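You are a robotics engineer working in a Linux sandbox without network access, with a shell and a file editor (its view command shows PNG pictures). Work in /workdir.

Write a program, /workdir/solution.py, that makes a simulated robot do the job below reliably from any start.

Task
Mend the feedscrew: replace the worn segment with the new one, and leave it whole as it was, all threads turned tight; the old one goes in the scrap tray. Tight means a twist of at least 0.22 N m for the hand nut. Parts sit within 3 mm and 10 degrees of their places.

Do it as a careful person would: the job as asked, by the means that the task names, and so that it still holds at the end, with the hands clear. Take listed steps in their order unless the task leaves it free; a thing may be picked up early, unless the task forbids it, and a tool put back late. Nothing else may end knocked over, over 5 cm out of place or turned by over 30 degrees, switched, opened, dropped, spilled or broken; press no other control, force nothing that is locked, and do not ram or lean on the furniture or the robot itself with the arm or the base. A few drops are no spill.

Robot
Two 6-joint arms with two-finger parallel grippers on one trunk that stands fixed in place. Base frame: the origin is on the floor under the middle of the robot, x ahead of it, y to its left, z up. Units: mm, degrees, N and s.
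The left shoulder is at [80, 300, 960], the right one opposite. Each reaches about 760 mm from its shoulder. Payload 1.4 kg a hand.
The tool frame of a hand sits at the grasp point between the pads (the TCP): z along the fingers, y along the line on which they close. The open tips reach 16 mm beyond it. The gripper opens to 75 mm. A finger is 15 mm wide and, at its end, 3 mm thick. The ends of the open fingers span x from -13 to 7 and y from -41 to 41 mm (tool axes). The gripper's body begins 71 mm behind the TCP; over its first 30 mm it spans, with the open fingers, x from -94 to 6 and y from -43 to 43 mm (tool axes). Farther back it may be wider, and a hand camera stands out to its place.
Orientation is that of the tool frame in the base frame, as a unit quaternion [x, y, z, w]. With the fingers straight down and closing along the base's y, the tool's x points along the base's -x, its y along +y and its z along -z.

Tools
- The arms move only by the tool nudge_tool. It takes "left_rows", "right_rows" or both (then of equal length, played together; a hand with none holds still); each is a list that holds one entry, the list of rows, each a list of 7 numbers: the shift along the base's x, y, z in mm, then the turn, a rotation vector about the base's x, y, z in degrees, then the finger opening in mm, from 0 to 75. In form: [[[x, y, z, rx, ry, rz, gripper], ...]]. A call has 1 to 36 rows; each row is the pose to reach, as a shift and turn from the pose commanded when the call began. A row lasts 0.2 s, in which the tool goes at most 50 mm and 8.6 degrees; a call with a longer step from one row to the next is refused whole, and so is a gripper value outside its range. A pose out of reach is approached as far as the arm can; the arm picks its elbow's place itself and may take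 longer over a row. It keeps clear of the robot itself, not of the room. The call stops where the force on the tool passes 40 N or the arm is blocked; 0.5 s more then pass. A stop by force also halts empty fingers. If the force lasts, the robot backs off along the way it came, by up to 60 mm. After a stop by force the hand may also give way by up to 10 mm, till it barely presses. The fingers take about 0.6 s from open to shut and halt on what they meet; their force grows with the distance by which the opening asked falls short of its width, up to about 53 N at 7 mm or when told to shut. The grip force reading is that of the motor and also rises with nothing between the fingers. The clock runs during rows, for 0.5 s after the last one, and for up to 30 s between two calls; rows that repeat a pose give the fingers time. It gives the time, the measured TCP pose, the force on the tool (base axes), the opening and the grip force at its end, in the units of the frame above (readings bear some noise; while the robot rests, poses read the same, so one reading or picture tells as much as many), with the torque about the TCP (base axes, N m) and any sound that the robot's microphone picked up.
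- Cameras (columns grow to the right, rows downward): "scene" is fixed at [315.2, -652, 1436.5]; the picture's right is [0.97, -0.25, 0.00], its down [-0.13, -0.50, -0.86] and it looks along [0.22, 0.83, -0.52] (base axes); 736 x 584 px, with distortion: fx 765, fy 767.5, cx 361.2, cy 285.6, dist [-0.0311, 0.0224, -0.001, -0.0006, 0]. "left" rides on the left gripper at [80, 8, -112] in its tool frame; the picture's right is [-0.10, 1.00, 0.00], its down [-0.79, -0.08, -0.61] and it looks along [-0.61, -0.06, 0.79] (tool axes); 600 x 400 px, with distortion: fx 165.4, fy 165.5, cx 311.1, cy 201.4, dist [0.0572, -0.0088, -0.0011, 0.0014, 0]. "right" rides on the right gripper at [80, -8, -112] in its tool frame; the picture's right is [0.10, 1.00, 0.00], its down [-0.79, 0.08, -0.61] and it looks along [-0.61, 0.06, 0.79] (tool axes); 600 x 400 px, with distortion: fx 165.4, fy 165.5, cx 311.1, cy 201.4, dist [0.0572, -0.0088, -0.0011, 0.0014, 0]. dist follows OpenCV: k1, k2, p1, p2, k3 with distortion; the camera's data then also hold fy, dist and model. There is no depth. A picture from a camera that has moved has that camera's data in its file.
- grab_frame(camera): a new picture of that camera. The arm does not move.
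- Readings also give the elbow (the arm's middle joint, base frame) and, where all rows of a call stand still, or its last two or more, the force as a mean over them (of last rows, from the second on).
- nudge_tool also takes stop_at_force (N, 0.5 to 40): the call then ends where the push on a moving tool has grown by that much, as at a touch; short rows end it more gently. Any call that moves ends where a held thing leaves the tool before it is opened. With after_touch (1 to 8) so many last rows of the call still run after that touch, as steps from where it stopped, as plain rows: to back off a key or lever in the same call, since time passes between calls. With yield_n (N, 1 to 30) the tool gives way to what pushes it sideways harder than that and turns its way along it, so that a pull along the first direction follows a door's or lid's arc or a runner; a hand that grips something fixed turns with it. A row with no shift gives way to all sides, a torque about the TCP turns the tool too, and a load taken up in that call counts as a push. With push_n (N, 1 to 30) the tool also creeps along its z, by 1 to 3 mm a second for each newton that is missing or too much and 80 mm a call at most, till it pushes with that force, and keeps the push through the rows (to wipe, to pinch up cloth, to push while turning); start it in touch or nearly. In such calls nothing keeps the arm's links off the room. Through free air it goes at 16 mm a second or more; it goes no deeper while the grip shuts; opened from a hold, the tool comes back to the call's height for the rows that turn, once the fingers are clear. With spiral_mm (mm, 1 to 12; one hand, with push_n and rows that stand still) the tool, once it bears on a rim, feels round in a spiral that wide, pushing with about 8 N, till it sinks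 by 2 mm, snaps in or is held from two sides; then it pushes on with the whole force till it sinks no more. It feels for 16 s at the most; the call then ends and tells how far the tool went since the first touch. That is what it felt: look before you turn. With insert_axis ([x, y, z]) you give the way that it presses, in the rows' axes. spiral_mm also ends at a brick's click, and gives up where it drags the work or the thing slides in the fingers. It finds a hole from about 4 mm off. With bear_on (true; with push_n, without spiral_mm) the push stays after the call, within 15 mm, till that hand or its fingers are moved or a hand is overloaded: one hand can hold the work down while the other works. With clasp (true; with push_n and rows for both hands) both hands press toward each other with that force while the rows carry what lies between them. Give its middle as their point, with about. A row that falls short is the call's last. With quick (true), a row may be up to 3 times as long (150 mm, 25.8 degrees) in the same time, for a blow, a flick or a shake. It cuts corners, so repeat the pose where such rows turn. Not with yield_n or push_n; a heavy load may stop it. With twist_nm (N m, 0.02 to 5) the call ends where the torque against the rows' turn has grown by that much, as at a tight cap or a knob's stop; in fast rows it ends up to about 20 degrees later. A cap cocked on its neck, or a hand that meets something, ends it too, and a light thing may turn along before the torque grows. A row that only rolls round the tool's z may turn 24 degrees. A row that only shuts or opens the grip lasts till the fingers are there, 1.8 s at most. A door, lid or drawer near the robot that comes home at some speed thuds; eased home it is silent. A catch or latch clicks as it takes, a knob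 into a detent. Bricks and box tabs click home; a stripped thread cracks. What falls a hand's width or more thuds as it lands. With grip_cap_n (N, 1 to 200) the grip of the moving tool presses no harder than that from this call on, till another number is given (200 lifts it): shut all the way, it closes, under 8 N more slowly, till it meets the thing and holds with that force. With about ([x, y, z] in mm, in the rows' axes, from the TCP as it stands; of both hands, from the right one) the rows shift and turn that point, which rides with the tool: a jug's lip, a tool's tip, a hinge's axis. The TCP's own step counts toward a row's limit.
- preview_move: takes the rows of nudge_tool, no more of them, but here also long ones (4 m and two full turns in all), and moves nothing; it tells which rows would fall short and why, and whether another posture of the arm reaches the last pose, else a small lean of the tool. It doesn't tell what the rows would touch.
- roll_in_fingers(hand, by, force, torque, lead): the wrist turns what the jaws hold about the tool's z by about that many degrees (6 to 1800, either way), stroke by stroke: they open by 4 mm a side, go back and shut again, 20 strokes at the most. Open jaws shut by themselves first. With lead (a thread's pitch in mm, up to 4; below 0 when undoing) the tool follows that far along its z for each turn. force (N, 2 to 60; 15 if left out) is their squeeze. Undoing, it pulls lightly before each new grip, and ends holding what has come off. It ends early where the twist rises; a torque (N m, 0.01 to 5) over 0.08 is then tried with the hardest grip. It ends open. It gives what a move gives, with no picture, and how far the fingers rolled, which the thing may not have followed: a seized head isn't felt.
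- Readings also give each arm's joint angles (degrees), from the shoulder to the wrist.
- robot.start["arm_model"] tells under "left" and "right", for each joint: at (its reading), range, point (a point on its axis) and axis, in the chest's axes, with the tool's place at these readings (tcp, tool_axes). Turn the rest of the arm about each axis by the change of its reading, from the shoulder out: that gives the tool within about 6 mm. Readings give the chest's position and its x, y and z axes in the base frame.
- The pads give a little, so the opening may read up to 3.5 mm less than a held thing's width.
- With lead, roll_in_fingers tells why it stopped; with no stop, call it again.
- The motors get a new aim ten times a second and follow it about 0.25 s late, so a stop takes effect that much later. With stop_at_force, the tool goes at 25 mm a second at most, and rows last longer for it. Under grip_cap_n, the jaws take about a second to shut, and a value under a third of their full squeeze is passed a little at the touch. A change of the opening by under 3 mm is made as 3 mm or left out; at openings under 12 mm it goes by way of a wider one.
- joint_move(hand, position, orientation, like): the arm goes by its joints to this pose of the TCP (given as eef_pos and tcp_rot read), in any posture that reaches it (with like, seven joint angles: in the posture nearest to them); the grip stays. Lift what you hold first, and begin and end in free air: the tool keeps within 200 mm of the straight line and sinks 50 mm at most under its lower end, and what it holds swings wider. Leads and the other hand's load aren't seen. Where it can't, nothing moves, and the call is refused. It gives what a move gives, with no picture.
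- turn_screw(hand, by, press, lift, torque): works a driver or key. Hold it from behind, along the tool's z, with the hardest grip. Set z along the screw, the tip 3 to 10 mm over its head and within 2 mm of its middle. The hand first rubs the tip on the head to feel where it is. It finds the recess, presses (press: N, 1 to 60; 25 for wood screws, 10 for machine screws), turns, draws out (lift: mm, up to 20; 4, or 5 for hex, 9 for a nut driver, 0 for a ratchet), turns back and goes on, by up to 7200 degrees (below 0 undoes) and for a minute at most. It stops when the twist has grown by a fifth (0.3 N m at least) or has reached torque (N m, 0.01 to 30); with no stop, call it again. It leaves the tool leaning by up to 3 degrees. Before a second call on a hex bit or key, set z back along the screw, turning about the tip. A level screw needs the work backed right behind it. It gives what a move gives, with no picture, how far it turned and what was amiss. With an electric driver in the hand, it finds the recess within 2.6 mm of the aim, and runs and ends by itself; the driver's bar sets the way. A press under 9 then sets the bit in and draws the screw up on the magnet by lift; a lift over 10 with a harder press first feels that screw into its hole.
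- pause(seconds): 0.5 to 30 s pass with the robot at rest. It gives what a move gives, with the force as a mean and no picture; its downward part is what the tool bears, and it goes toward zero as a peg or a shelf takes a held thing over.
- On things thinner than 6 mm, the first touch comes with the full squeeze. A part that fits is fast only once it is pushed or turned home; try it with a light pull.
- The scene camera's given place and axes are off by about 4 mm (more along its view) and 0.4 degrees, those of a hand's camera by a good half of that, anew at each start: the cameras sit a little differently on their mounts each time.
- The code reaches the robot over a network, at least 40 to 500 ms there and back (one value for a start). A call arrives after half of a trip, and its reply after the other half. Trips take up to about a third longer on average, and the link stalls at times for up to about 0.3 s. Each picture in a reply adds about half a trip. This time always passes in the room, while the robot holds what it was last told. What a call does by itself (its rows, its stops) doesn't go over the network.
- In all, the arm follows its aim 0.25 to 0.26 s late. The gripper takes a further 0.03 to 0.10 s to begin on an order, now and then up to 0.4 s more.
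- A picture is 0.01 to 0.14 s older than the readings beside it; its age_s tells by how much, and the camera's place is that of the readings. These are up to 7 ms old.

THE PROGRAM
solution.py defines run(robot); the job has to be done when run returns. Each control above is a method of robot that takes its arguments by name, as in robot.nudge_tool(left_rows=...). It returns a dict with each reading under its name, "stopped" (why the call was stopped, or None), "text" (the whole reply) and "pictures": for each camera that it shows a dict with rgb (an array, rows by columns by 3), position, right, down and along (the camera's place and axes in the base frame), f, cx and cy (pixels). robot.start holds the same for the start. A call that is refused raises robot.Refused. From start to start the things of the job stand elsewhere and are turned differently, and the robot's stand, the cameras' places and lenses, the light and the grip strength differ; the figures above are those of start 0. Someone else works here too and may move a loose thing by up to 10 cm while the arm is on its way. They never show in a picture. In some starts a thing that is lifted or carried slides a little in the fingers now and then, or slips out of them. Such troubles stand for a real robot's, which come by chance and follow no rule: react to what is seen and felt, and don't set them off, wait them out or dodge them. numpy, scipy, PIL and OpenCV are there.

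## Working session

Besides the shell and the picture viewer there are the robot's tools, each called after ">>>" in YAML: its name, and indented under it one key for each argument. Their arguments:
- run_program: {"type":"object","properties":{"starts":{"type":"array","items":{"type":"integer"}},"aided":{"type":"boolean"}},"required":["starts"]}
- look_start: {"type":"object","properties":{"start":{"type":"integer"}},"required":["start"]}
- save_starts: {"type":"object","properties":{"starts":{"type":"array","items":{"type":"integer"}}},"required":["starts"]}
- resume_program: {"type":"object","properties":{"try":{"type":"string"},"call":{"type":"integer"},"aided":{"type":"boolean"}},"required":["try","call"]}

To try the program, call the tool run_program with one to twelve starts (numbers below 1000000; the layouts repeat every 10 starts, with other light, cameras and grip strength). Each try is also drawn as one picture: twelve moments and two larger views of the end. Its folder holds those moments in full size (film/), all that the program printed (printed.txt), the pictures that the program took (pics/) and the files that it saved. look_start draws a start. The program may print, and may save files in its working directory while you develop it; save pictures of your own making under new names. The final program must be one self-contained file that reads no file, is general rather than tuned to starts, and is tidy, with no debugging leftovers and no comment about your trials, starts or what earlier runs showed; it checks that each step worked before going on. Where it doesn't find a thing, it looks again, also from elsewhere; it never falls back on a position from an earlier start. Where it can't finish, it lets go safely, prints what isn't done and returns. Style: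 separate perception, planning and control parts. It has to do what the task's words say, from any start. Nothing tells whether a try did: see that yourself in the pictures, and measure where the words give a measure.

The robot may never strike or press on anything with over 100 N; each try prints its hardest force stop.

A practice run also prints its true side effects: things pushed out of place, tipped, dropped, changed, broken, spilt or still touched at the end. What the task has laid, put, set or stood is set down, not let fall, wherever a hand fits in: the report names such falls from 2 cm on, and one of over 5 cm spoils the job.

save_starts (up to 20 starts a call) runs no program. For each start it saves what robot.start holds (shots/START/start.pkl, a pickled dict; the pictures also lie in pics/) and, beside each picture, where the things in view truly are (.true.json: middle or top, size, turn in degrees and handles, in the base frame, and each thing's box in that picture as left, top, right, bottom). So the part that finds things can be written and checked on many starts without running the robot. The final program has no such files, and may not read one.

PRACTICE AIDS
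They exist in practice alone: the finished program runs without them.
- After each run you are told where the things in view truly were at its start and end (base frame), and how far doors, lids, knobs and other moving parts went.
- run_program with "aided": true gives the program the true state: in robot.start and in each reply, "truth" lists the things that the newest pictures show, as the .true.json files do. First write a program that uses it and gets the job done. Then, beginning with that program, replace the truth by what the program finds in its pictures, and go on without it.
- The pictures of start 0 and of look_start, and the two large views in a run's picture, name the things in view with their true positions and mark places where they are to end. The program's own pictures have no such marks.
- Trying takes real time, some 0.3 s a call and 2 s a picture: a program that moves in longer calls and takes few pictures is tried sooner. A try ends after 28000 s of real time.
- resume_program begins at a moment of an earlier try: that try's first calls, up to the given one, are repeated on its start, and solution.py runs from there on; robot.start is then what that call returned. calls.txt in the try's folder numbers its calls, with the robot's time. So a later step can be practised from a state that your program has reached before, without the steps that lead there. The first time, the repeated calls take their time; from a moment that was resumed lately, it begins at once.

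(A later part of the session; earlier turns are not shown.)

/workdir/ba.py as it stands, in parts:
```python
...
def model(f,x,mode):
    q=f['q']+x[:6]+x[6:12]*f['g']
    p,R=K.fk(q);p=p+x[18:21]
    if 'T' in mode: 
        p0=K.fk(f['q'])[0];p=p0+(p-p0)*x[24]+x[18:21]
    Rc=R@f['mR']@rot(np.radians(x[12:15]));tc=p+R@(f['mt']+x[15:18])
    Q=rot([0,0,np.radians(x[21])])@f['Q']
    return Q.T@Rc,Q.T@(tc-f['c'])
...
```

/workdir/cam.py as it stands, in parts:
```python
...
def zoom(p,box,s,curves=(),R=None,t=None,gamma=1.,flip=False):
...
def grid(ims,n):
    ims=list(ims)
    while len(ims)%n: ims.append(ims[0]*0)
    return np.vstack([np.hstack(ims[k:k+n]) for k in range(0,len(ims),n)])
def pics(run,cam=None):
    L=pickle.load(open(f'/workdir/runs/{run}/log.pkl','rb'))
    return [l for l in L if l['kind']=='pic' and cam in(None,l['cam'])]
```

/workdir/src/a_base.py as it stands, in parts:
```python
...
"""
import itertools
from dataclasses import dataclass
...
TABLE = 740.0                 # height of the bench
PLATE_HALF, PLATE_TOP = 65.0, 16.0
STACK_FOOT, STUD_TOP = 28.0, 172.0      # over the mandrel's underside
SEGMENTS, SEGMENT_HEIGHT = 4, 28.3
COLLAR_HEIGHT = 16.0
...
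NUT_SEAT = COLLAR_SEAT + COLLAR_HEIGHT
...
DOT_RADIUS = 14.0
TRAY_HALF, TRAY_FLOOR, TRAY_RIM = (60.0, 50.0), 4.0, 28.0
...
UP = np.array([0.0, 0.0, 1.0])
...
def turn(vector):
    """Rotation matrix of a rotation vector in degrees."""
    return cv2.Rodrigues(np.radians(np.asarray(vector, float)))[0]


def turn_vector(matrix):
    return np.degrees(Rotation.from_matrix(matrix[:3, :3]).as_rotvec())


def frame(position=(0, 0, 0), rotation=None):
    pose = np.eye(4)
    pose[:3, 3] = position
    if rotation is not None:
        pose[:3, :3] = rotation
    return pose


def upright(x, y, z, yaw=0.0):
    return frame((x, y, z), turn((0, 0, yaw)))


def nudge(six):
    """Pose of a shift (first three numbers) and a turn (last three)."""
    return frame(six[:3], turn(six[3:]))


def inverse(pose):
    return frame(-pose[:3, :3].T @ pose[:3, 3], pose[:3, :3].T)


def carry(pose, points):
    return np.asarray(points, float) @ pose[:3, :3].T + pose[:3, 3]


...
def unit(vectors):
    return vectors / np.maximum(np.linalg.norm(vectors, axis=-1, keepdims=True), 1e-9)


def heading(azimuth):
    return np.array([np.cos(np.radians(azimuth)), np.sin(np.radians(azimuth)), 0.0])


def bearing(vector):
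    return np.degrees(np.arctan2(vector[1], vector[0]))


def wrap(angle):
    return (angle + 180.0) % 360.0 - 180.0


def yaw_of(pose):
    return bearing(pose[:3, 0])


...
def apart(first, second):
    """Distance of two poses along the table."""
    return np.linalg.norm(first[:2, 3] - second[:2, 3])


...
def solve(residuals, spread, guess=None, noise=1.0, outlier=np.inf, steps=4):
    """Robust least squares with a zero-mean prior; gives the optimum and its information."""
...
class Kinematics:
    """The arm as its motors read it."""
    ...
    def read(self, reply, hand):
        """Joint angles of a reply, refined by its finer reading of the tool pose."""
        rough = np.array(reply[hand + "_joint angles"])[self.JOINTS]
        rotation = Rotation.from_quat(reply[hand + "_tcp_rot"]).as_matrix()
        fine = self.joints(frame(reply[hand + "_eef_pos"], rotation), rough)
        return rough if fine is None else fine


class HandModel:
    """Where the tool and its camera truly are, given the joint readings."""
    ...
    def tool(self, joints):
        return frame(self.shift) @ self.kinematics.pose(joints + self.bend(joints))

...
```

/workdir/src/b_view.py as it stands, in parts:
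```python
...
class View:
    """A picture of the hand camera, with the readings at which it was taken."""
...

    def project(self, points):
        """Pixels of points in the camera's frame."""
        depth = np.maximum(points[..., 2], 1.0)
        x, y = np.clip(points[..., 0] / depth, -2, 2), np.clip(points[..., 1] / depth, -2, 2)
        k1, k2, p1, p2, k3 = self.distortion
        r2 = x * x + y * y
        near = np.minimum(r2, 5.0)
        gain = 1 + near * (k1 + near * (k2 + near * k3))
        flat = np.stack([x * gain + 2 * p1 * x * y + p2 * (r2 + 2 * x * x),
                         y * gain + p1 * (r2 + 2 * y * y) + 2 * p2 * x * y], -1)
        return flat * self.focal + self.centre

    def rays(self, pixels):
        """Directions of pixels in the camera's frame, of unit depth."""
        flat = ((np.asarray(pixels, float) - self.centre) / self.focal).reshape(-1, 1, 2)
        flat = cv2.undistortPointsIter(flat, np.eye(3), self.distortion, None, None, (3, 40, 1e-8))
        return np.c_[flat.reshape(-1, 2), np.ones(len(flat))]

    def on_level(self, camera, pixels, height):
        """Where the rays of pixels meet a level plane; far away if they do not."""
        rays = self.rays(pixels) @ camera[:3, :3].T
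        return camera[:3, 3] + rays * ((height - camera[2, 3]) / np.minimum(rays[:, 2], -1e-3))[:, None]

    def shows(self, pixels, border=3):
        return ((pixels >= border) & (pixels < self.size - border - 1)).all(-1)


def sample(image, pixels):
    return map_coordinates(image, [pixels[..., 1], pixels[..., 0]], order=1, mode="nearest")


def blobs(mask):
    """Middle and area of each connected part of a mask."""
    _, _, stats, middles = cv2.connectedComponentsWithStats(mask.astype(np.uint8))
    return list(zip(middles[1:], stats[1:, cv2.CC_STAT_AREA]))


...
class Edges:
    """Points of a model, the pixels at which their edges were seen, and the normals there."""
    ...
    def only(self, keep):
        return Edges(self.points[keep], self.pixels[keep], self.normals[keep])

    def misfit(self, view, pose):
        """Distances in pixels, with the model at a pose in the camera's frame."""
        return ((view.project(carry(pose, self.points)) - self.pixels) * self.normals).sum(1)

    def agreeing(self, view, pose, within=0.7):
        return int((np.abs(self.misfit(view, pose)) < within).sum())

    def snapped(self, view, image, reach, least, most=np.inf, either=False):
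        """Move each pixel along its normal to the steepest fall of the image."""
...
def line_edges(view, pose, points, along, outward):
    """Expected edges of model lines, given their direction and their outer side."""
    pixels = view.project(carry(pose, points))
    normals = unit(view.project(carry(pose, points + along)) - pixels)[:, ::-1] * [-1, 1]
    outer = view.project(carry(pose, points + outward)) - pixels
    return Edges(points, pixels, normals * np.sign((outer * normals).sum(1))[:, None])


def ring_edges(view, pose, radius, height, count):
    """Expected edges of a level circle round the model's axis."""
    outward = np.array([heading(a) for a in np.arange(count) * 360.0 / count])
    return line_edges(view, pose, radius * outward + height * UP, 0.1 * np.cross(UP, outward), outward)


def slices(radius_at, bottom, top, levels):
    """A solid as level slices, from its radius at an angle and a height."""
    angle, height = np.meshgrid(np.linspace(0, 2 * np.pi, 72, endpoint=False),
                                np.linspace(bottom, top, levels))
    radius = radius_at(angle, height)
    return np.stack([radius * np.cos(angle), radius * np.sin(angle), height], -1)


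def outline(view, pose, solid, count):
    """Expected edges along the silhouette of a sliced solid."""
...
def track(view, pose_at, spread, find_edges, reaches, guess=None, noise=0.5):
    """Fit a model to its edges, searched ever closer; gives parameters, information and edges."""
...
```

View /workdir/v/a.png

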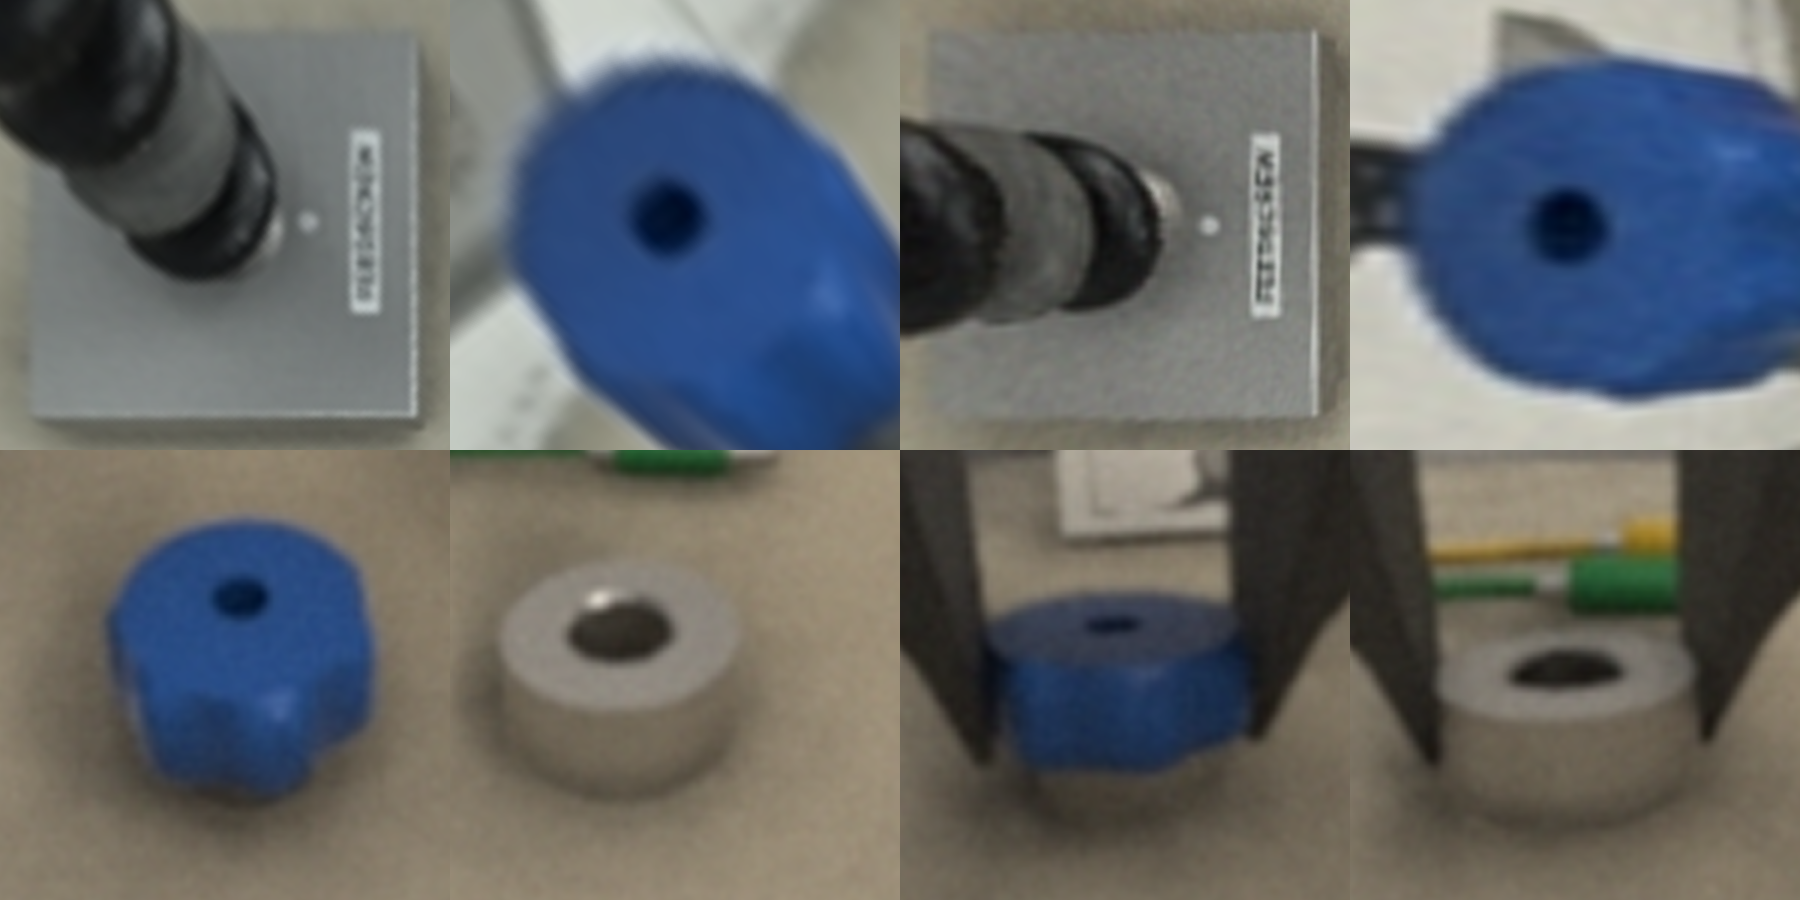

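```bash
cd /workdir && cat > src/c_parts.py <<'E'


# ======================================================================================
# Perception: the loose parts
# ======================================================================================

def flight_radius(angle, height):
    """One right-handed turn of the screw's flight, with its crest half way up at the dot."""
    phase = np.abs(wrap(np.degrees(angle) - 360 * (height / SEGMENT_HEIGHT - 0.5)))
    return np.interp(phase, [0, 25, 75, 135, 180], [26.7, 26.4, 22.4, 18.4, 18.2])


def tray_radius(angle, height):
    x, y = np.cos(angle) / TRAY_HALF[0], np.sin(angle) / TRAY_HALF[1]
    return (x ** 12 + y ** 12) ** (-1 / 12) - 3 * (1 - height / TRAY_RIM)


class Kind:
    """What a kind of thing measures, where it is gripped and how it shows in a picture."""

    keyed = False           # whether its turn about its axis matters
    first_yaws = (0,)

    def mask(self, view, table):
        """Pixels of its colour, given the table's (light, cool)."""
        raise NotImplementedError

    def edges(self, view, pose, reach):
        raise NotImplementedError


class Segment(Kind):
    radius, height, mask_height, full_count = 27.0, SEGMENT_HEIGHT, 14.0, 60
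    width, corner_height, force = 52.5, 3.5, 25
    solid = slices(flight_radius, 0, SEGMENT_HEIGHT, 24)
    keyed = True
    first_yaws = range(0, 360, 60)

    def mask(self, view, table):
        return view.light < 0.45 * table[0]

    def edges(self, view, pose, reach):
        found = outline(view, pose, self.solid, 60).snapped(view, -view.light, reach, 5)
        return found + self.dot(view, pose) if reach <= 2 else found

    @staticmethod
    def dot(view, pose):
        """The white dot as edges that fix both its column and its row, if it shows."""
        place = np.array([DOT_RADIUS, 0, SEGMENT_HEIGHT])
        around = np.mgrid[-5:5.1:0.5, -5:5.1:0.5].reshape(2, -1).T
        pixels = view.project(carry(pose, place + np.c_[around, np.zeros(len(around))]))
        light = sample(view.light, pixels)
        weight = np.maximum(light - 0.5 * (light.max() + np.median(light)), 0)
        steep = -unit(carry(pose, place)) @ pose[:3, 2] > 0.25
        count = 3 if steep and light.max() > 1.6 * np.median(light) + 15 else 0
        middle = weight @ pixels / max(weight.sum(), 1e-9)
        return Edges(np.tile(place, (2 * count, 1)), np.tile(middle, (2 * count, 1)),
                     np.tile(np.eye(2), (count, 1)))


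class WornSegment(Segment):
    keyed = False

    def mask(self, view, table):
        return (view.light < 0.72 * table[0]) & (view.light > 0.35 * table[0]) & (np.abs(view.red) < 0.3)

    def edges(self, view, pose, reach):
        return outline(view, pose, self.solid, 60).snapped(view, view.light, reach, 4, either=True)


class Collar(Kind):
    radius, height, mask_height, full_count = 19.0, COLLAR_HEIGHT, COLLAR_HEIGHT, 60
    width, corner_height, force = 36.8, 4.0, 20
    solid = slices(lambda angle, height: np.full(angle.shape, 19.0), 0, COLLAR_HEIGHT, 9)

    def mask(self, view, table):
        return (view.cool > table[1] + 0.07) & (view.cool < table[1] + 0.4) & (view.light > 0.55 * table[0])

    def edges(self, view, pose, reach):
        rim = ring_edges(view, pose, self.radius, self.height, 30).snapped(view, view.cool, reach, 0.015)
        bore = ring_edges(view, pose, 8.3, self.height, 20).snapped(view, -view.light, min(reach, 4), 8)
        sides = outline(view, pose, self.solid, 30).snapped(view, view.light, reach, 6, either=True)
        return rim + bore + sides


class Nut(Kind):
    radius, height, mask_height, full_count = 19.0, 24.0, 17.0, 50
    width, corner_height, force = 36.3, 9.0, 25
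    solid = slices(lambda angle, height: np.full(angle.shape, 18.4), 10.6, 24.0, 8)

    def mask(self, view, table):
        return view.cool > table[1] + 0.6

    def edges(self, view, pose, reach):
        knob = outline(view, pose, self.solid, 40).snapped(view, view.blue, reach, 6)
        if reach > 2 or -unit(carry(pose, self.height * UP)) @ pose[:3, 2] < 0.35:
            return knob
        return knob + ring_edges(view, pose, 4.0, self.height, 16).snapped(view, -view.light, 2, 4)


class Tray(Kind):
    radius, height, mask_height, full_count = 76.0, TRAY_RIM, 16.0, 60
    solid = slices(tray_radius, 0, TRAY_RIM, 5)
    first_yaws = range(0, 180, 30)

    def mask(self, view, table):
        return view.red > 0.8

    def edges(self, view, pose, reach):
        return outline(view, pose, self.solid, 60).snapped(view, view.red, reach, 0.1)


SEGMENT, WORN, COLLAR, NUT, TRAY = Segment(), WornSegment(), Collar(), Nut(), Tray()


def hand_mask(view, mount):
    """Pixels that the gripper covers in its own camera."""
    half = view.opening / 2
    finger = np.array([[8, -1, 17], [8, 4, 17], [-5, -1, 17], [-60, -1, -62], [13, 31, -66], [8, -1, -71]])
    body = np.array([[x, y, z] for x in (-40, 30) for y in (-50, 50) for z in (-64, -150)])
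    mask = np.zeros(view.light.shape, np.uint8)
    for points in [(finger + [0, half, 0]) * [1, side, 1] for side in (-1, 1)] + [body]:
        pixels = view.project(carry(inverse(mount), points))
        cv2.fillConvexPoly(mask, cv2.convexHull(np.round(pixels).astype(np.int32)), 1)
    return cv2.dilate(mask, np.ones((5, 5), np.uint8)) > 0


def table_colour(view, camera, around):
    """Light and coolness of the table near a place."""
    spots = np.array([around[:2] + r * heading(a)[:2] for r in (70, 100, 130) for a in range(0, 360, 10)])
    pixels = view.project(carry(inverse(camera), np.c_[spots, np.full(len(spots), TABLE)]))
    pixels = pixels[view.shows(pixels)]
    light, cool, red = (sample(image, pixels) for image in (view.light, view.cool, view.red))
    plain = (light > 70) & (np.abs(red) < 0.5) & (np.abs(cool) < 0.6)
    if plain.sum() < 8:
        return np.median(view.light), np.median(view.cool)
    warm = plain & (cool <= np.percentile(cool[plain], 60))
    return np.median(light[warm]), np.median(cool[warm])


def thick_spots(mask):
    """The pixels deepest inside a mask whose holes are filled, with their depth."""
    closed = cv2.morphologyEx(mask.astype(np.uint8), cv2.MORPH_CLOSE, np.ones((3, 3), np.uint8))
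    contours, nesting = cv2.findContours(closed, cv2.RETR_CCOMP, cv2.CHAIN_APPROX_SIMPLE)
    for contour, links in zip(contours, [] if nesting is None else nesting[0]):
        if links[3] >= 0 and cv2.contourArea(contour) < 900:
            cv2.drawContours(closed, [contour], 0, 1, -1)
    depth = cv2.GaussianBlur(cv2.distanceTransform(closed, cv2.DIST_L2, 5), (0, 0), 1.5)
    peaks = (depth >= cv2.dilate(depth, np.ones((11, 11), np.uint8))) & (depth > 2)
    return [(middle, sample(depth, middle[None])[0]) for middle, _ in blobs(peaks)]


def fit_standing(view, camera, kind, place, yaws):
    """Fit a thing that stands near a place; gives its pose and the share of its edges found."""
    to_camera = inverse(camera)
    spread = [20, 20, 0.7, 60 if len(kind.first_yaws) > 1 else 0.01]
    reach = np.clip(0.35 * kind.radius * view.focal[0] / np.linalg.norm(place - camera[:3, 3]), 3, 10)
    best = (None, 0.0)
    for yaw in yaws:
        def pose_at(x):
            return to_camera @ upright(*(place + x[:3]), yaw + x[3])

        x, _, edges = track(view, pose_at, spread, kind.edges, (reach, reach / 2 + 1, 2, 2))
        share = edges.agreeing(view, pose_at(x)) / kind.full_count
        if share > best[1]:
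            best = (camera @ pose_at(x), share)
    return best


def find_standing(view, camera, mount, kind, around, within, others=(), least=0.55):
    """The thing of this kind that stands on the table nearest to a place, or None."""
    mask = kind.mask(view, table_colour(view, camera, around)) & ~hand_mask(view, mount)
    places = []
    for pixel, depth in thick_spots(mask):
        place = view.on_level(camera, [pixel], TABLE + kind.mask_height)[0]
        size = depth * np.linalg.norm(place - camera[:3, 3]) / view.focal[0] / kind.radius
        if 0.2 < size < 1.6 and np.linalg.norm(place[:2] - around[:2]) < within:
            places.append(np.r_[place[:2], TABLE])
    for place in sorted(places, key=lambda place: np.linalg.norm(place[:2] - around[:2]))[:6]:
        pose, share = fit_standing(view, camera, kind, place, kind.first_yaws)
        if share >= least and all(apart(pose, other) > 25 for other in others):
            return pose
    return None


def fit_held(view, mount, kind, grip):
    """Fit a part between the fingers, from its expected pose in the tool's frame."""
    middle = frame(0.5 * kind.height * UP)
    centre = frame(carry(grip, 0.5 * kind.height * UP))

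    def held_at(x):
        swing = centre @ nudge(np.r_[x[:5], 0]) @ inverse(centre)
        return swing @ grip @ middle @ upright(0, 0, 0, x[5]) @ inverse(middle)

    def pose_at(x):
        return inverse(mount) @ held_at(x)

    spread = [4, 1, 4, 1, 5, 5 if isinstance(kind, Segment) else 0.01]
    x, _, edges = track(view, pose_at, spread, kind.edges, (5, 3, 2, 2))
    return held_at(x), edges.agreeing(view, pose_at(x)) / kind.full_count
E
cat > src/d_mandrel.py <<'E'


# ======================================================================================
# Perception: the mandrel, the free table and the hand's calibration
# ======================================================================================

PLATE_FILLET, PLATE_BLEED = 2.0, 0.0
PLATE_NORMALS = np.repeat([heading(a) for a in (0, 90, 180, 270)], 24, axis=0)
PLATE_RIM = (PLATE_HALF * PLATE_NORMALS + PLATE_TOP * UP
             + np.tile(np.linspace(-59, 59, 24), 4)[:, None] * np.cross(UP, PLATE_NORMALS))

# Straight edges of an open finger in the tool's frame: both ends, and the side of the free air.
FINGER_LINES = [((7.6, 39.5, 13.0), (7.4, 41.7, 2.0), 1),
                ((7.4, 40.5, -3.0), (9.3, 61.2, -58.5), 1),
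                ((-8.1, 37.35, 12.3), (-34.9, 37.65, -25.1), -1)]


def plate_edges(view, pose, reach):
    """The rim of the plate's top, which is cooler in colour than the table and its own sides."""
    eye = inverse(pose)[:3, 3]
    sight = eye - PLATE_RIM
    # The rounded rim begins to mirror the table half way between level and the line of sight.
    slope = 0.5 * np.arctan2(sight[:, 2], (sight * PLATE_NORMALS).sum(1))[:, None]
    points = (PLATE_RIM + PLATE_BLEED * PLATE_NORMALS
              + PLATE_FILLET * ((np.cos(slope) - 1) * PLATE_NORMALS + (np.sin(slope) - 1) * UP))
    expected = line_edges(view, pose, points, np.cross(UP, PLATE_NORMALS), PLATE_NORMALS)
    toward = unit(sight[:, :2])
    passes = -(points[:, :2] * toward).sum(1)
    hidden = (passes > 0) & (np.linalg.norm(points[:, :2] + passes[:, None] * toward, axis=1) < 32)
    found = expected.only(~hidden).snapped(view, view.cool, reach, 0.02, 0.14)
    darkest = sample(cv2.erode(view.light, np.ones((5, 5), np.uint8)), found.pixels)
    return found.only(darkest > 0.55 * np.median(darkest)) if len(found) else found


def part_edges(view, pose, reach, kind, height):
    """Edges of a part that sits on the mandrel, in the mandrel's frame."""
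    found = kind.edges(view, pose @ frame(height * UP), min(reach, 4))
    return Edges(found.points + height * UP, found.pixels, found.normals)


def whole_mandrel_edges(view, pose, reach):
    return plate_edges(view, pose, reach) + part_edges(view, pose, reach, NUT, NUT_SEAT)


def plate_contrast(view, pose):
    """How much cooler the picture is just inside the plate's rim than just outside it."""
    inner, outer = (view.project(carry(pose, PLATE_RIM + d * PLATE_NORMALS)) for d in (-7, 7))
    step = np.clip(sample(view.cool, inner) - sample(view.cool, outer), -0.12, 0.12)
    return (step * view.shows(inner) * (sample(view.light, inner) > 70)).mean()


def label_side(view, pose):
    """Brightness of the label's place on each of the plate's four sides."""
    label = np.array([[x, y, PLATE_TOP] for x in (43, 47, 50.5) for y in range(-28, 29, 4)])
    beside = np.array([[x, y, PLATE_TOP] for x in (37, 57) for y in range(-28, 29, 4)])
    gains = []
    for side in range(4):
        on, off = (view.project(carry(pose @ upright(0, 0, 0, 90 * side), p)) for p in (label, beside))
        gain = np.median(sample(view.light, on)) - np.percentile(sample(view.light, off), 75)
        gains.append(max(gain, 0.0) if view.shows(on).mean() > 0.7 else 0.0)
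    return np.array(gains)


@dataclass
class Sighting:
    """The camera's pose in the mandrel's frame as one picture gives it, and how surely."""

    view: View
    camera: np.ndarray
    information: np.ndarray
    count: int


def sight_mandrel(view, camera, near=None):
    """Find the whole mandrel by its nut and plate although the camera's pose is only roughly known."""
    nut_height = TABLE + NUT_SEAT + NUT.mask_height
    guesses = []
    for pixel, area in blobs(view.cool > np.median(view.cool) + 0.55):
        if area < 40:
            continue
        ray = unit(view.rays([pixel])[0])
        distance = 31 / np.sqrt(area) * view.focal[0] / ray[2] ** 1.3
        for lean in itertools.product(range(-8, 9, 2), repeat=2):
            rotation = turn((*lean, 0)) @ camera[:3, :3]
            sight = rotation @ ray
            for length in distance * np.array([0.82, 0.91, 1.0, 1.1, 1.2]):
                nut = camera[:3, 3] + length * sight
                if abs(nut[2] - nut_height) < 22 and (near is None or np.linalg.norm(nut[:2] - near) < 150):
                    to_camera = inverse(frame(camera[:3, 3], rotation))
                    guesses += [to_camera @ upright(*(nut - (nut_height - TABLE) * UP), yaw)
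                                for yaw in range(0, 90, 15)]
    if not guesses:
        return None
    start = max(guesses, key=lambda pose: plate_contrast(view, pose))
    return refine_sighting(view, start)


def refine_sighting(view, start):
    def pose_at(x):
        return inverse(nudge(x)) @ start

    x, information, edges = track(view, pose_at, [30, 30, 30, 10, 10, 10], whole_mandrel_edges,
                                  (10, 6, 3, 2, 2), noise=0.45)
    pose = pose_at(x)
    on_plate = edges.points[:, 2] < STACK_FOOT
    counts = [edges.only(part).agreeing(view, pose) for part in (on_plate, ~on_plate)]
    if counts[0] < 42 or counts[1] < 20:
        return None
    pose = pose @ upright(0, 0, 0, 90 * label_side(view, pose).argmax())
    return Sighting(view, inverse(pose), information, sum(counts))


def finger_edges(view, pose, reach):
    lines = [(np.array(a) * [1, side, 1], np.array(b) * [1, side, 1], side * air)
             for a, b, air in FINGER_LINES for side in (-1, 1)]
    found = []
    for first, last, air in lines:
        points = np.linspace(first, last, int(np.clip(np.linalg.norm(last - first) / 4, 4, 12)))
        expected = line_edges(view, pose, points, unit(last - first), [0, air, 0])
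        found.append(expected.snapped(view, -view.light, reach, 12))
    return sum(found[1:], found[0])


def calibrate(model, sightings, mandrel):
    """Fit the hand's model and the mandrel's pose to sightings; gives the pose and their misfits."""
    fingers = View.blend([sighting.view for sighting in sightings])
    mount_spread = [1.8, 1.8, 3.5, 0.23, 0.23, 0.23]
    mount_guess, mount_information, _ = track(fingers, lambda x: inverse(model.MOUNT @ nudge(x)),
                                              mount_spread, finger_edges, (14, 8, 4, 2), noise=1.0)

    def whitener(information, floor):
        return np.linalg.cholesky(np.linalg.inv(np.linalg.inv(information) + np.diag(floor) ** 2)).T

    weights = [whitener(sighting.information, [0.3] * 3 + [0.07] * 3) for sighting in sightings]
    mount_weight = whitener(mount_information, [0.3] * 3 + [0.01] * 3)
    home = model.kinematics.home

    def misfits(x):
        model.offsets, model.sag = x[:6], model.USUAL_SAG + x[6:12]
        model.shift, model.mount = x[12:15], model.MOUNT @ nudge(x[15:21])
        pose = upright(*(mandrel[:2, 3] + x[21:23]), TABLE, yaw_of(mandrel) + x[23])
        errors = [inverse(pose @ s.camera) @ model.camera(s.view.joints) for s in sightings]
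        return pose, np.array([w @ np.r_[e[:3, 3], turn_vector(e)] for w, e in zip(weights, errors)])

    def residuals(x):
        seen = misfits(x)[1].ravel()
        at_home = model.tool(home)[:3, 3] - model.kinematics.pose(home)[:3, 3]
        return np.r_[seen, mount_weight @ (x[15:21] - mount_guess), at_home / 6]

    spread = [0.7, 1, 1, 3, 3, 3] + [0.01, 0.7, 0.7, 0.5, 0.5, 0.01] + [30] * 3 + [10] * 6 + [100, 100, 30]
    x, _ = solve(residuals, spread, steps=3)
    x, _ = solve(residuals, spread, x, outlier=2.5, steps=4)
    pose, errors = misfits(x)
    return pose, np.sqrt((errors ** 2).mean(1))


def fit_mandrel(view, camera, guess):
    """The mandrel near a guess as the calibrated camera sees its plate, or None."""
    to_camera = inverse(camera)

    def pose_at(x):
        moved = upright(*(guess[:2, 3] + x[6:8]), TABLE, yaw_of(guess) + x[8])
        return inverse(nudge(x[:6])) @ to_camera @ moved

    x, _, edges = track(view, pose_at, [0.6] * 3 + [0.15] * 3 + [15, 15, 8], plate_edges, (8, 4, 2, 2))
    return camera @ pose_at(x) if edges.agreeing(view, pose_at(x)) >= 36 else None


def find_mandrel(view, camera, guess):
    """The mandrel by its plate, at its last pose or anywhere within a push of it; or None."""
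    pose = fit_mandrel(view, camera, guess)
    if pose is None:
        to_camera, shifts = inverse(camera), range(-120, 121, 8)
        moved = [upright(guess[0, 3] + x, guess[1, 3] + y, TABLE, yaw_of(guess) + yaw)
                 for x in shifts for y in shifts for yaw in range(-40, 41, 10)]
        pose = fit_mandrel(view, camera, max(moved, key=lambda m: plate_contrast(view, to_camera @ m)))
    if pose is None:
        return None
    gains = label_side(view, inverse(camera) @ pose)
    return pose @ upright(0, 0, 0, 90 * gains.argmax()) if gains.max() > 2 * gains[0] + 8 else pose


def worn_level(views, cameras, mandrel):
    """Which segment of the stack, counted from below, is the grey one; None if none stands out."""
    greys = np.zeros(SEGMENTS)
    for view, camera in zip(views, cameras):
        facing = bearing(camera[:2, 3] - mandrel[:2, 3])
        for level in range(SEGMENTS):
            skin = [mandrel[:3, 3] + 22 * heading(facing + a) + (STACK_FOOT + SEGMENT_HEIGHT * level + h) * UP
                    for a in range(-40, 41, 10) for h in (8, 12, 16, 20)]
            greys[level] += np.median(sample(view.light, view.project(carry(inverse(camera), skin))))
    return int(greys.argmax()) if greys.max() > 1.4 * np.median(greys) else None


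class FreeTable:
    """A map of the places where bare table was seen."""

    CORNER, CELL, SHAPE = np.array([150.0, -350.0]), 4.0, (150, 270)

    def __init__(self):
        self.bare = np.zeros(self.SHAPE, bool)
        self.room = np.zeros(self.SHAPE)

    def add(self, view, camera, mount, around):
        cells = np.moveaxis(np.indices(self.SHAPE), 0, -1) * self.CELL + self.CORNER
        points = carry(inverse(camera), np.dstack([cells, np.full(self.SHAPE, TABLE)]))
        pixels = view.project(points)
        light, cool = table_colour(view, camera, around)
        smooth_cool, smooth_red = (cv2.GaussianBlur(image, (0, 0), 0.8) for image in (view.cool, view.red))
        like_table = ((np.abs(smooth_cool - cool) < 0.08) & (np.abs(view.light / light - 1) < 0.3)
                      & ~hand_mask(view, mount))
        like_table &= np.abs(smooth_red - np.median(smooth_red[like_table])) < 0.08
        self.bare |= (sample(like_table * 1.0, pixels) > 0.5) & view.shows(pixels) & (points[..., 2] > 50)
        self.room = self.CELL * cv2.distanceTransform(np.pad(self.bare, 1).astype(np.uint8),
                                                      cv2.DIST_L2, 5)[1:-1, 1:-1]

    def room_at(self, place):
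        """Radius of bare table round a place."""
        return sample(self.room, ((place[:2] - self.CORNER) / self.CELL)[None, ::-1])[0]
E
python - <<'E'
s=open('/workdir/src/b_view.py').read()
s=s.replace('''    def project(self, points):''','''    @staticmethod
    def blend(views):
        """One view in which only what rides with the camera stays dark."""
        blended = copy.copy(views[0])
        blended.light = np.percentile([view.light for view in views], 65, axis=0)
        return blended

    def project(self, points):''')
open('/workdir/src/b_view.py','w').write(s)
s=open('/workdir/src/a_base.py').read()
s=s.replace('import itertools','import copy\nimport itertools')
open('/workdir/src/a_base.py','w').write(s)
E
cat > dv.py <<'E'
import pickle,glob,sys,time
exec(''.join(open(f).read() for f in sorted(glob.glob('/workdir/src/[a-y]_*.py'))))
from cam import pics,zoom,grid
np.set_printoptions(linewidth=220,suppress=True,precision=1)
START=pickle.load(open('/workdir/shots/4/start.pkl','rb'));KIN=Kinematics(START,'left')
def mkview(e): return View(e['pic'],KIN.read(e['r'],'left'),e['r']['left_width'])
def truth(e,name): return [t for t in e['truth'] if t['name']==name and 'centre' in t]
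E
cat > t2.py <<'E'
from dv import *
for run in ['002_start4']+[f'008_start{k}' for k in(20,21,22,23,25,26,29)]:
    P=pics(run,'left');model=HandModel(KIN);S=[];t0=time.time();out=''
    for e in P:
        v=mkview(e);s=sight_mandrel(v,model.camera(v.joints))
        out+=f' {s.count}' if s else ' -'
        if s: S.append(s)
    t1=time.time();m=truth(P[2],'mandrel')[0]
    g=model.camera(S[2].view.joints)@inverse(S[2].camera)
    pose,err=calibrate(model,S,g)
    print(run[-2:],out,f'{t1-t0:.0f}s {time.time()-t1:.1f}s',pose[:2,3]-m['centre'][:2],round(wrap(yaw_of(pose)+90-m['yaw']),1),err)
    print('    ',model.offsets,model.sag,model.shift,model.mount[:3,3]-model.MOUNT[:3,3],worn_level([s.view for s in S],[pose@s.camera for s in S],pose))
E
python t2.py
```

```text
t4  111 - - - - - - - 91 - - - 103 8s 0.6s [-0.2 -1.6] -0.4 [0.6 0.6 2. ]
     [-0.   1.3  0.6 -2.6  0.1  0.7] [0.  0.8 0.8 0.6 0.4 0. ] [-3.5  0.2 19. ] [-0.1 -2.2  0.2] 1
20  120 107 - 99 - 108 - - - - - - 99 101 88 96 4s 1.1s [-0.4 -2.2] -0.2 [1.3 2.  1.7 1.2 1.7 1.  2.2 1.6]
     [ 0.  -0.7  1.7  1.2  0.2 -2.5] [ 0.   0.2  0.6  0.1 -0.   0. ] [14.5 -2.3  5.4] [ 5.6  0.1 -3.8] 1
21  123 123 118 116 86 123 99 - - 86 - - - - - - 5s 1.2s [1.1 0.1] -0.3 [1.3 2.9 0.8 1.3 1.  2.9 1.4 1.6]
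     [ 0.  -0.1  1.1 -4.7  0.1 -0.6] [ 0.   0.  -0.   0.9  0.4  0. ] [-14.9  -0.9   9.7] [-2.1 -0.9 -0. ] 1
22  114 123 120 128 99 111 95 102 - - - 102 82 90 81 106 6s 1.3s [-3.8 -2.1] -1.3 [  2.9   4.4   2.6   2.4   2.4 788.1   1.7   2.2   2.2   4.1   3.    0.9   3.5]
     [-0.  -0.1  0.1  0.9 -3.7 -1.4] [ 0.  -0.3  0.5  0.9  1.1  0. ] [3.5 9.2 1.1] [-0.1 -3.9 -2.2] 1
23  - 121 115 117 107 113 102 - - 88 - - 79 99 - 108 4s 0.9s [-1.7  0.2] -0.6 [  3.8   1.2   3.8   1.5 747.8   2.    3.    1.8   6.5   5.4]
     [0.  0.4 0.1 2.4 1.6 0.6] [0.  0.8 1.  1.2 0.6 0. ] [12.  -3.8  7.2] [-0.9 -2.4  0.4] 1
25  - 108 97 102 - 109 - - - - - - 106 - - - 3s 0.7s [-3.8  0.2] -0.9 [1.3 1.1 0.9 1.2 2.8]
     [ 0.  -0.7  0.5 -0.6  0.8  1.8] [ 0.  -0.   1.3  1.   0.1  0. ] [ 1.  -0.9  3.1] [-3.8 -1.2  4.4] 1
26  134 126 128 127 95 123 90 - - - - - 82 - - - 6s 0.6s [-2.1  0.1] -0.6 [1.3 2.6 1.3 0.7 1.4 1.4 1.1 2.4]
     [-0.  -1.2  1.4 -0.2 -0.6  1.3] [0.  0.4 0.5 1.2 0.6 0. ] [4.8 2.7 5. ] [-0.6  2.3 -1.7] 1
29  - 131 124 91 91 113 101 99 - - - - 113 93 - 108 5s 1.0s [-3.8 -1.3] -1.4 [  3.4   1.6   4.1   1.4 827.3   1.6   2.    1.1   4.3   3.5]
     [-0.   0.9  0.3 -0.4 -0.7 -3. ] [0.  0.3 0.6 1.  0.8 0. ] [ 1.5 -0.3 11. ] [ 1.5  0.7 -3.1] 1
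```

```bash
cd /workdir && cat >> dv.py <<'E'
def dots(im,uv,box,s,col,flip=True):
    for u in uv:
        x=((u-box[:2])*s+(s-1)/2)
        if flip: x=np.array(im.shape[1::-1])-1-x
        cv2.circle(im,tuple(np.int32(x*16)),20,col,-1,cv2.LINE_AA,4)
    return im
def show(p,v,pose,edges,box,s=3,gamma=.8):
    box=np.array(box,int);im=zoom(p,box,s,flip=True,gamma=gamma)
    dots(im,v.project(carry(pose,edges.points)),box,s,(0,255,0));bad=np.abs(edges.misfit(v,pose))>.7
    return dots(im,edges.pixels[bad],box,s,(0,0,255))
E
cat > t2.py <<'E'
from dv import *
F=pickle.load(open('fits.pkl','rb'));ims=[]
for run in ['008_start21','008_start26']:
    P={e['r']['time_s']:e for e in pics(run,'left')}
    for f in F[run][4:]:
        e=P[f['r']['time_s']];v=mkview(e);T=inverse(frame(f['t'],f['R']))@upright(0,0,740,-90)
        ed=whole_mandrel_edges(v,T,2);s=refine_sighting(v,T)
        print(f['tag'],len(ed),ed.agreeing(v,T),s and (s.count,s.camera[:3,3]-inverse(T)[:3,3]))
        c=v.project(carry(T,[0,0,80]))
        if s: T=inverse(s.camera);ed=whole_mandrel_edges(v,T,2)
        ims.append(show(e['pic'],v,T,ed,np.r_[c-[75,110],c+[75,90]].astype(int)[[0,1,0,1]]+[0,0,150,200],3))
cv2.imwrite('v/a.png',grid(ims[:4]+ims[8:12],4))
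E
python t2.py
```

```text
0_33_60_930 117 71 (86, array([-2.1,  0.2,  2.9]))
-50_28_70_945 131 100 (123, array([-2.5,  3.7,  2.5]))
0_33_60_930 119 69 (99, array([-2.1,  0.4,  3. ]))
-30_42_80_870 109 75 (105, array([-0.3,  0.8,  5. ]))
0_48_90_830 88 27 None
30_42_80_870 114 48 (85, array([ 1. , -0.6,  3.3]))
0_46_70_900 109 27 (78, array([0.6, 1. , 2.9]))
0_30_10_965 97 50 None
0_33_60_930 120 88 (95, array([-2.6,  0.3,  3.1]))
-50_28_70_945 130 108 (123, array([-2.5,  3.4,  2.5]))
0_33_60_930 119 83 (90, array([-2.4,  0.3,  3.1]))
-30_42_80_870 113 61 (91, array([1.1, 0.9, 3.3]))
30_42_80_870 116 60 (96, array([ 0.9, -0.5,  3.1]))
0_46_70_900 120 44 (86, array([0.6, 1.1, 3.3]))
0_30_10_965 105 63 (82, array([-5.9,  0.5, -0.5]))
```

View /workdir/v/a.png

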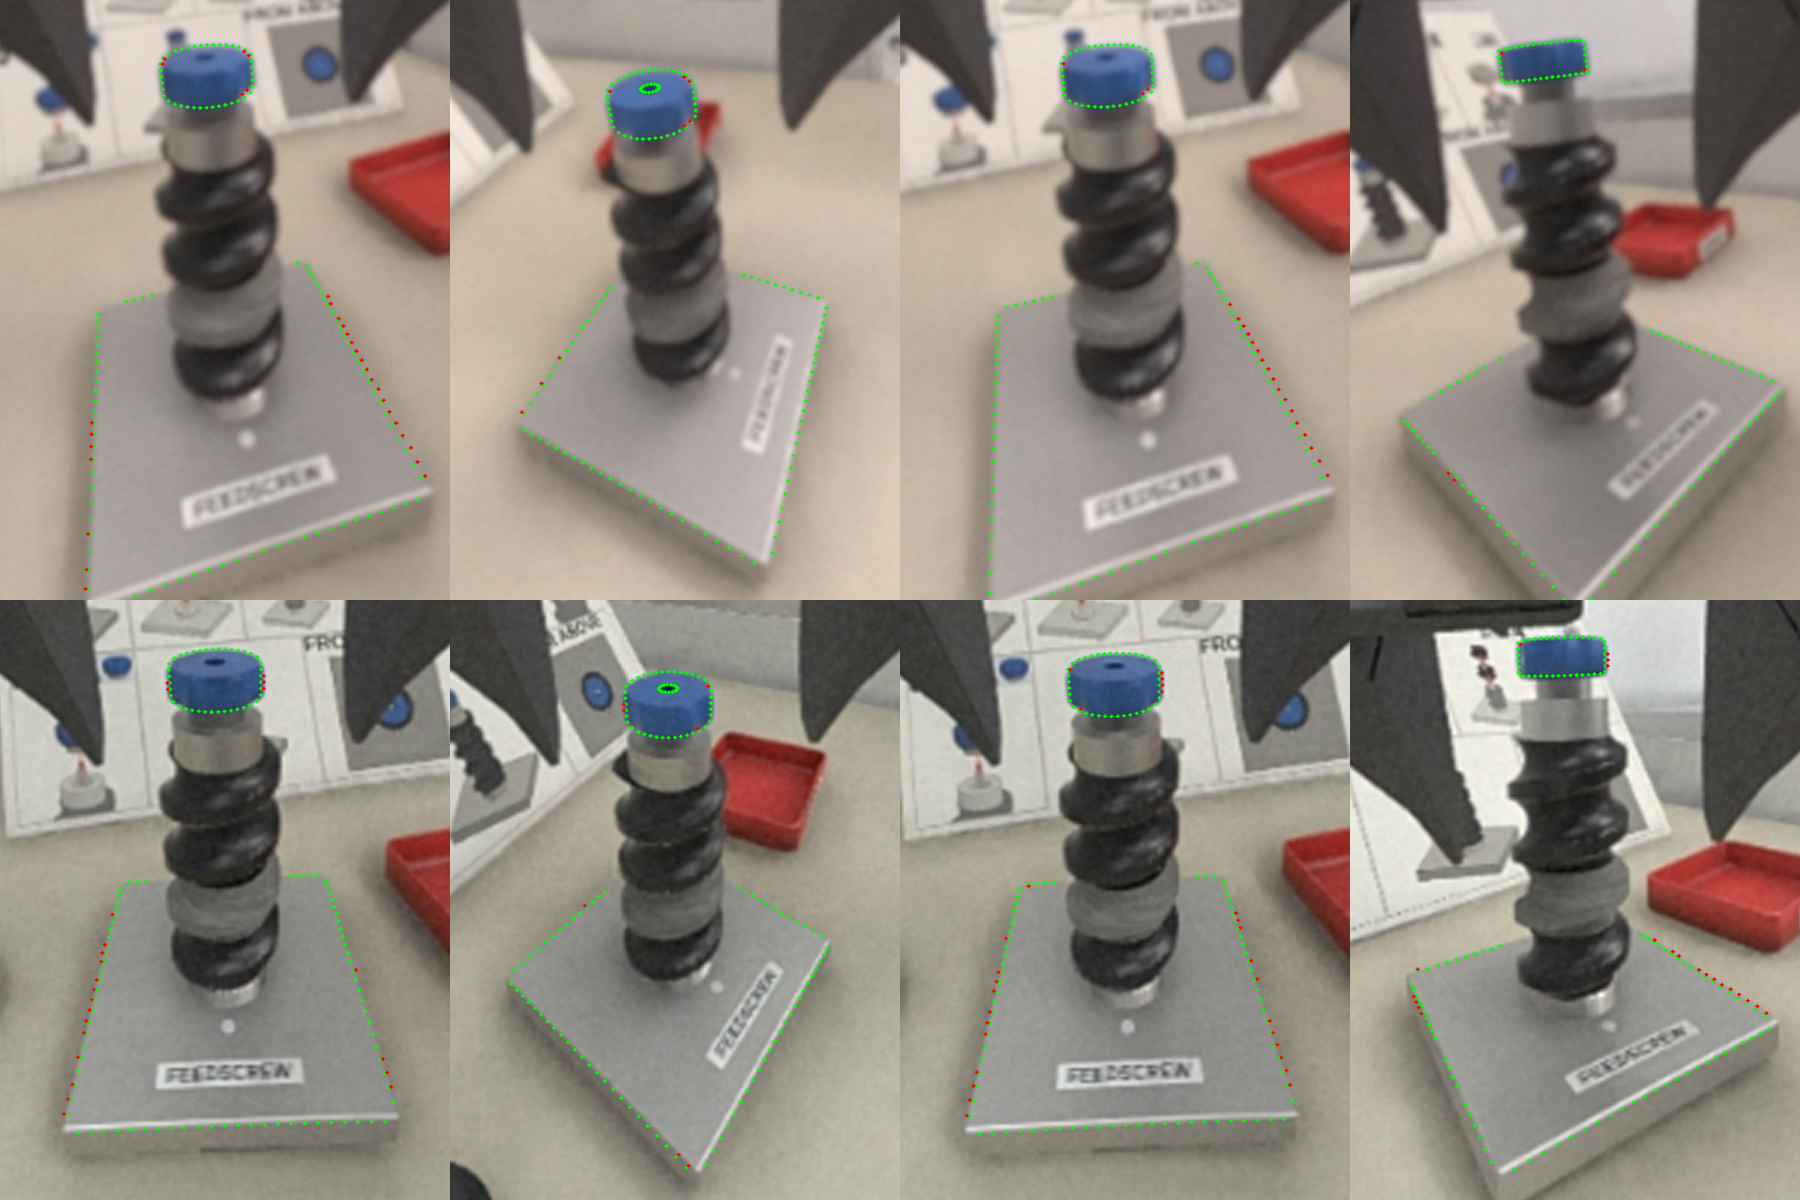

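```bash
cd /workdir && cat > geo.py <<'E'
from dv import *
import dv
from scipy.optimize import least_squares
from scipy.sparse import lil_matrix
np.set_printoptions(precision=2)
dv.PLATE_FILLET=0.
F=pickle.load(open('fits.pkl','rb'));V=[];runs=['008_start21','008_start22','008_start23','008_start26','008_start29'];M=[];MG=[]
for k,run in enumerate(runs):
    PP=pics(run,'left');P={e['r']['time_s']:e for e in PP}
    fv=View.blend([mkview(e) for e in PP]);MG.append(track(fv,lambda x:inverse(HandModel.MOUNT@nudge(x)),[1.8,1.8,3.5,.23,.23,.23],finger_edges,(14,8,4,2),noise=1.)[0])
    for f in F[run]:
        if not(len(f['X'])-f['n1']>30 and f['n1']>50 and max(f['rms'])<.5 and f['tag']!='over1'): continue
        e=P[f['r']['time_s']];v=mkview(e);T=inverse(frame(f['t'],f['R']))@upright(0,0,740,-90)
        pl=plate_edges(v,T,3);nu=part_edges(v,T@frame([0,0,-1]),2,NUT,NUT_SEAT)
        N=PLATE_NORMALS[np.linalg.norm(pl.points[:,None]-PLATE_RIM,axis=2).argmin(1)]
        sight=inverse(T)[:3,3]-pl.points;ce=np.cos(np.arctan2(sight[:,2],(sight*N).sum(1)))
        S=slices(lambda a,h:flight_radius(a,h),0,113.2,80);sg=outline(v,T@frame([0,0,27.1]),S,100);z=sg.points[:,2];sg=sg.only((z>60)&(z<106)|(z>8)&(z<22)).snapped(v,-v.light,2,12)
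        sg.points[:,2]+=28
        V.append((k,v,pl,N,ce,nu,sg))
    m=truth(e,'mandrel')[0];M.append(upright(*m['centre'][:2],740,m['yaw']-90))
nv=len(V);print(nv,np.array(MG))
NG=9
def split(x): return x[:NG],x[NG:NG+24*5].reshape(5,24),x[NG+120:].reshape(nv,6)
sp=np.array([0.7,1,1,3,3,3]+[0.01,.7,.7,.5,.5,.01]+[30]*3+[.7]*3+[.23]*3+[.4,.4,.35])
def res(x):
    g,R,W=split(x);out=[]
    for (k,v,pl,N,ce,nu,sg),w in zip(V,W):
        r=R[k];mo=HandModel(KIN);mo.offsets=r[:6];mo.sag=mo.USUAL_SAG+r[6:12];mo.shift=r[12:15];mo.mount=mo.MOUNT@nudge(r[15:21]+np.r_[MG[k][:3],0,0,0])
        T=inverse(mo.camera(v.joints)@nudge(w))@M[k]@upright(r[21],r[22],0,r[23])
        P=pl.points+N*(g[0]+g[1]*ce+g[8]*ce**2)[:,None]+UP*g[2]
        Q=nu.points.copy();big=np.linalg.norm(Q[:,:2],axis=1)>6;Q[big,:2]*=1+g[3]/18.4;s=(NUT_SEAT+24-Q[:,2])/13.4;Q[big,2]+=(g[4]*s+g[5]*(1-s))[big]
        U=sg.points.copy();U[:,:2]*=1+g[6]/23;U[:,2]+=g[7]
        d=Edges(np.vstack([P,Q,U]),np.vstack([pl.pixels,nu.pixels,sg.pixels]),np.vstack([pl.normals,nu.normals,sg.normals])).misfit(v,T)
        out.append(np.sign(d)*np.sqrt(np.log1p((d/.45)**2)))
    return np.r_[np.concatenate(out),(R/sp).ravel(),(W/([.3]*3+[.07]*3)).ravel(),g/[3,3,3,3,3,.5,3,.3,3]]
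n=NG+120+6*nv;x=np.zeros(n)
old={21:[-.36,-.71,.42,-3.5,.39,-.75,-15.85,-5.7,1.4],22:[-.66,-1.03,.3,1.32,-3.46,-.72,6.8,5.9,-2],23:[.45,-.09,-.83,3.63,1.23,1.64,17.3,-.35,-2.8],26:[0,-.83,.51,.34,-.58,1.6,4.3,2,2],29:[-.63,-1.72,.47,1,-.34,-3.14,5.9,-6.6,-2.8]}
for k,o in enumerate(old.values()): x[NG+24*k:NG+24*k+6]=o[:6];x[NG+24*k+12:NG+24*k+15]=o[6:]
m=len(res(x));A=lil_matrix((m,n),dtype=int);i=0
for j,(k,v,pl,N,ce,nu,sg) in enumerate(V):
    c=len(pl)+len(nu)+len(sg);A[i:i+c,:NG]=1;A[i:i+c,NG+24*k:NG+24*k+24]=1;A[i:i+c,NG+120+6*j:NG+126+6*j]=1;i+=c
for j in range(n-NG): A[i+j,NG+j]=1
for j in range(NG): A[m-NG+j,j]=1
from scipy.optimize._numdiff import approx_derivative,group_columns
G=group_columns(A)
for it in range(14):
    r=res(x);Jm=approx_derivative(res,x,method='2-point',abs_step=.003,f0=r,sparsity=(A,G)).toarray()
    d=np.linalg.solve(Jm.T@Jm,Jm.T@r)
    x=x-d*min((1,.5,.25,.1),key=lambda s:(res(x-s*d)**2).sum())
g,R,W=split(x);r=res(x);print('cost',(r**2).mean(),'\ngeo out,out*cos,z,nutr,nutlo,nuthi,segr,segz,out*cos2',g,np.sqrt(np.diag(np.linalg.inv(Jm.T@Jm)))[:NG]);print(R[:,:21]);print(W.std(0))
E
time python geo.py
```

```text
47 [[-0.76  1.04  0.57 -0.02 -0.02  0.03]
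 [-3.01 -0.62 -1.32  0.03 -0.12  0.05]
 [-2.23  0.01  0.05 -0.03 -0.05  0.11]
 [ 2.22  0.24 -2.66 -0.02  0.13  0.06]
 [-0.23  0.04 -2.93 -0.01  0.    0.03]]
cost 0.4385449441293554 
geo out,out*cos,z,nutr,nutlo,nuthi,segr,segz,out*cos2 [-0.08 -0.54  0.29  0.03 -0.39 -0.56  0.2  -0.26  0.09] [0.06 0.35 0.32 0.04 0.07 0.07 0.03 0.1  0.17]
[[  3.02  -0.13   1.2   -4.16   0.51  -0.19   0.    -0.46  -1.57  -0.1   -0.46   0.   -11.37  22.28   5.95  -0.3   -0.24  -0.06  -0.11   0.15   0.1 ]
 [  2.45  -0.68   2.     0.56  -3.28  -0.19   0.    -0.28  -1.83  -0.21  -0.09   0.    13.25  24.16   3.05  -1.11   0.2    0.01   0.37   0.17   0.3 ]
 [  3.81  -0.8    1.54   3.07   1.55   1.95   0.    -0.22  -0.6   -0.02  -0.34   0.    34.02  20.85   0.29  -1.44  -0.04   0.51   0.06   0.41   0.56]
 [  3.17  -0.64   2.57  -0.49  -0.4    2.09   0.    -0.51  -1.51  -0.42  -0.5    0.    11.63  24.31   6.01  -0.37  -0.27   0.42  -0.     0.4    0.27]
 [  2.22  -1.48   2.02   0.21  -0.06  -2.83   0.     0.14  -0.81  -0.14   0.08   0.    19.21  12.42   3.33  -0.65  -0.14  -0.86  -0.1    0.27   0.25]]
[0.44 0.23 0.34 0.06 0.1  0.06]
real	0m32.972s
user	0m24.639s
sys	0m0.568s
```

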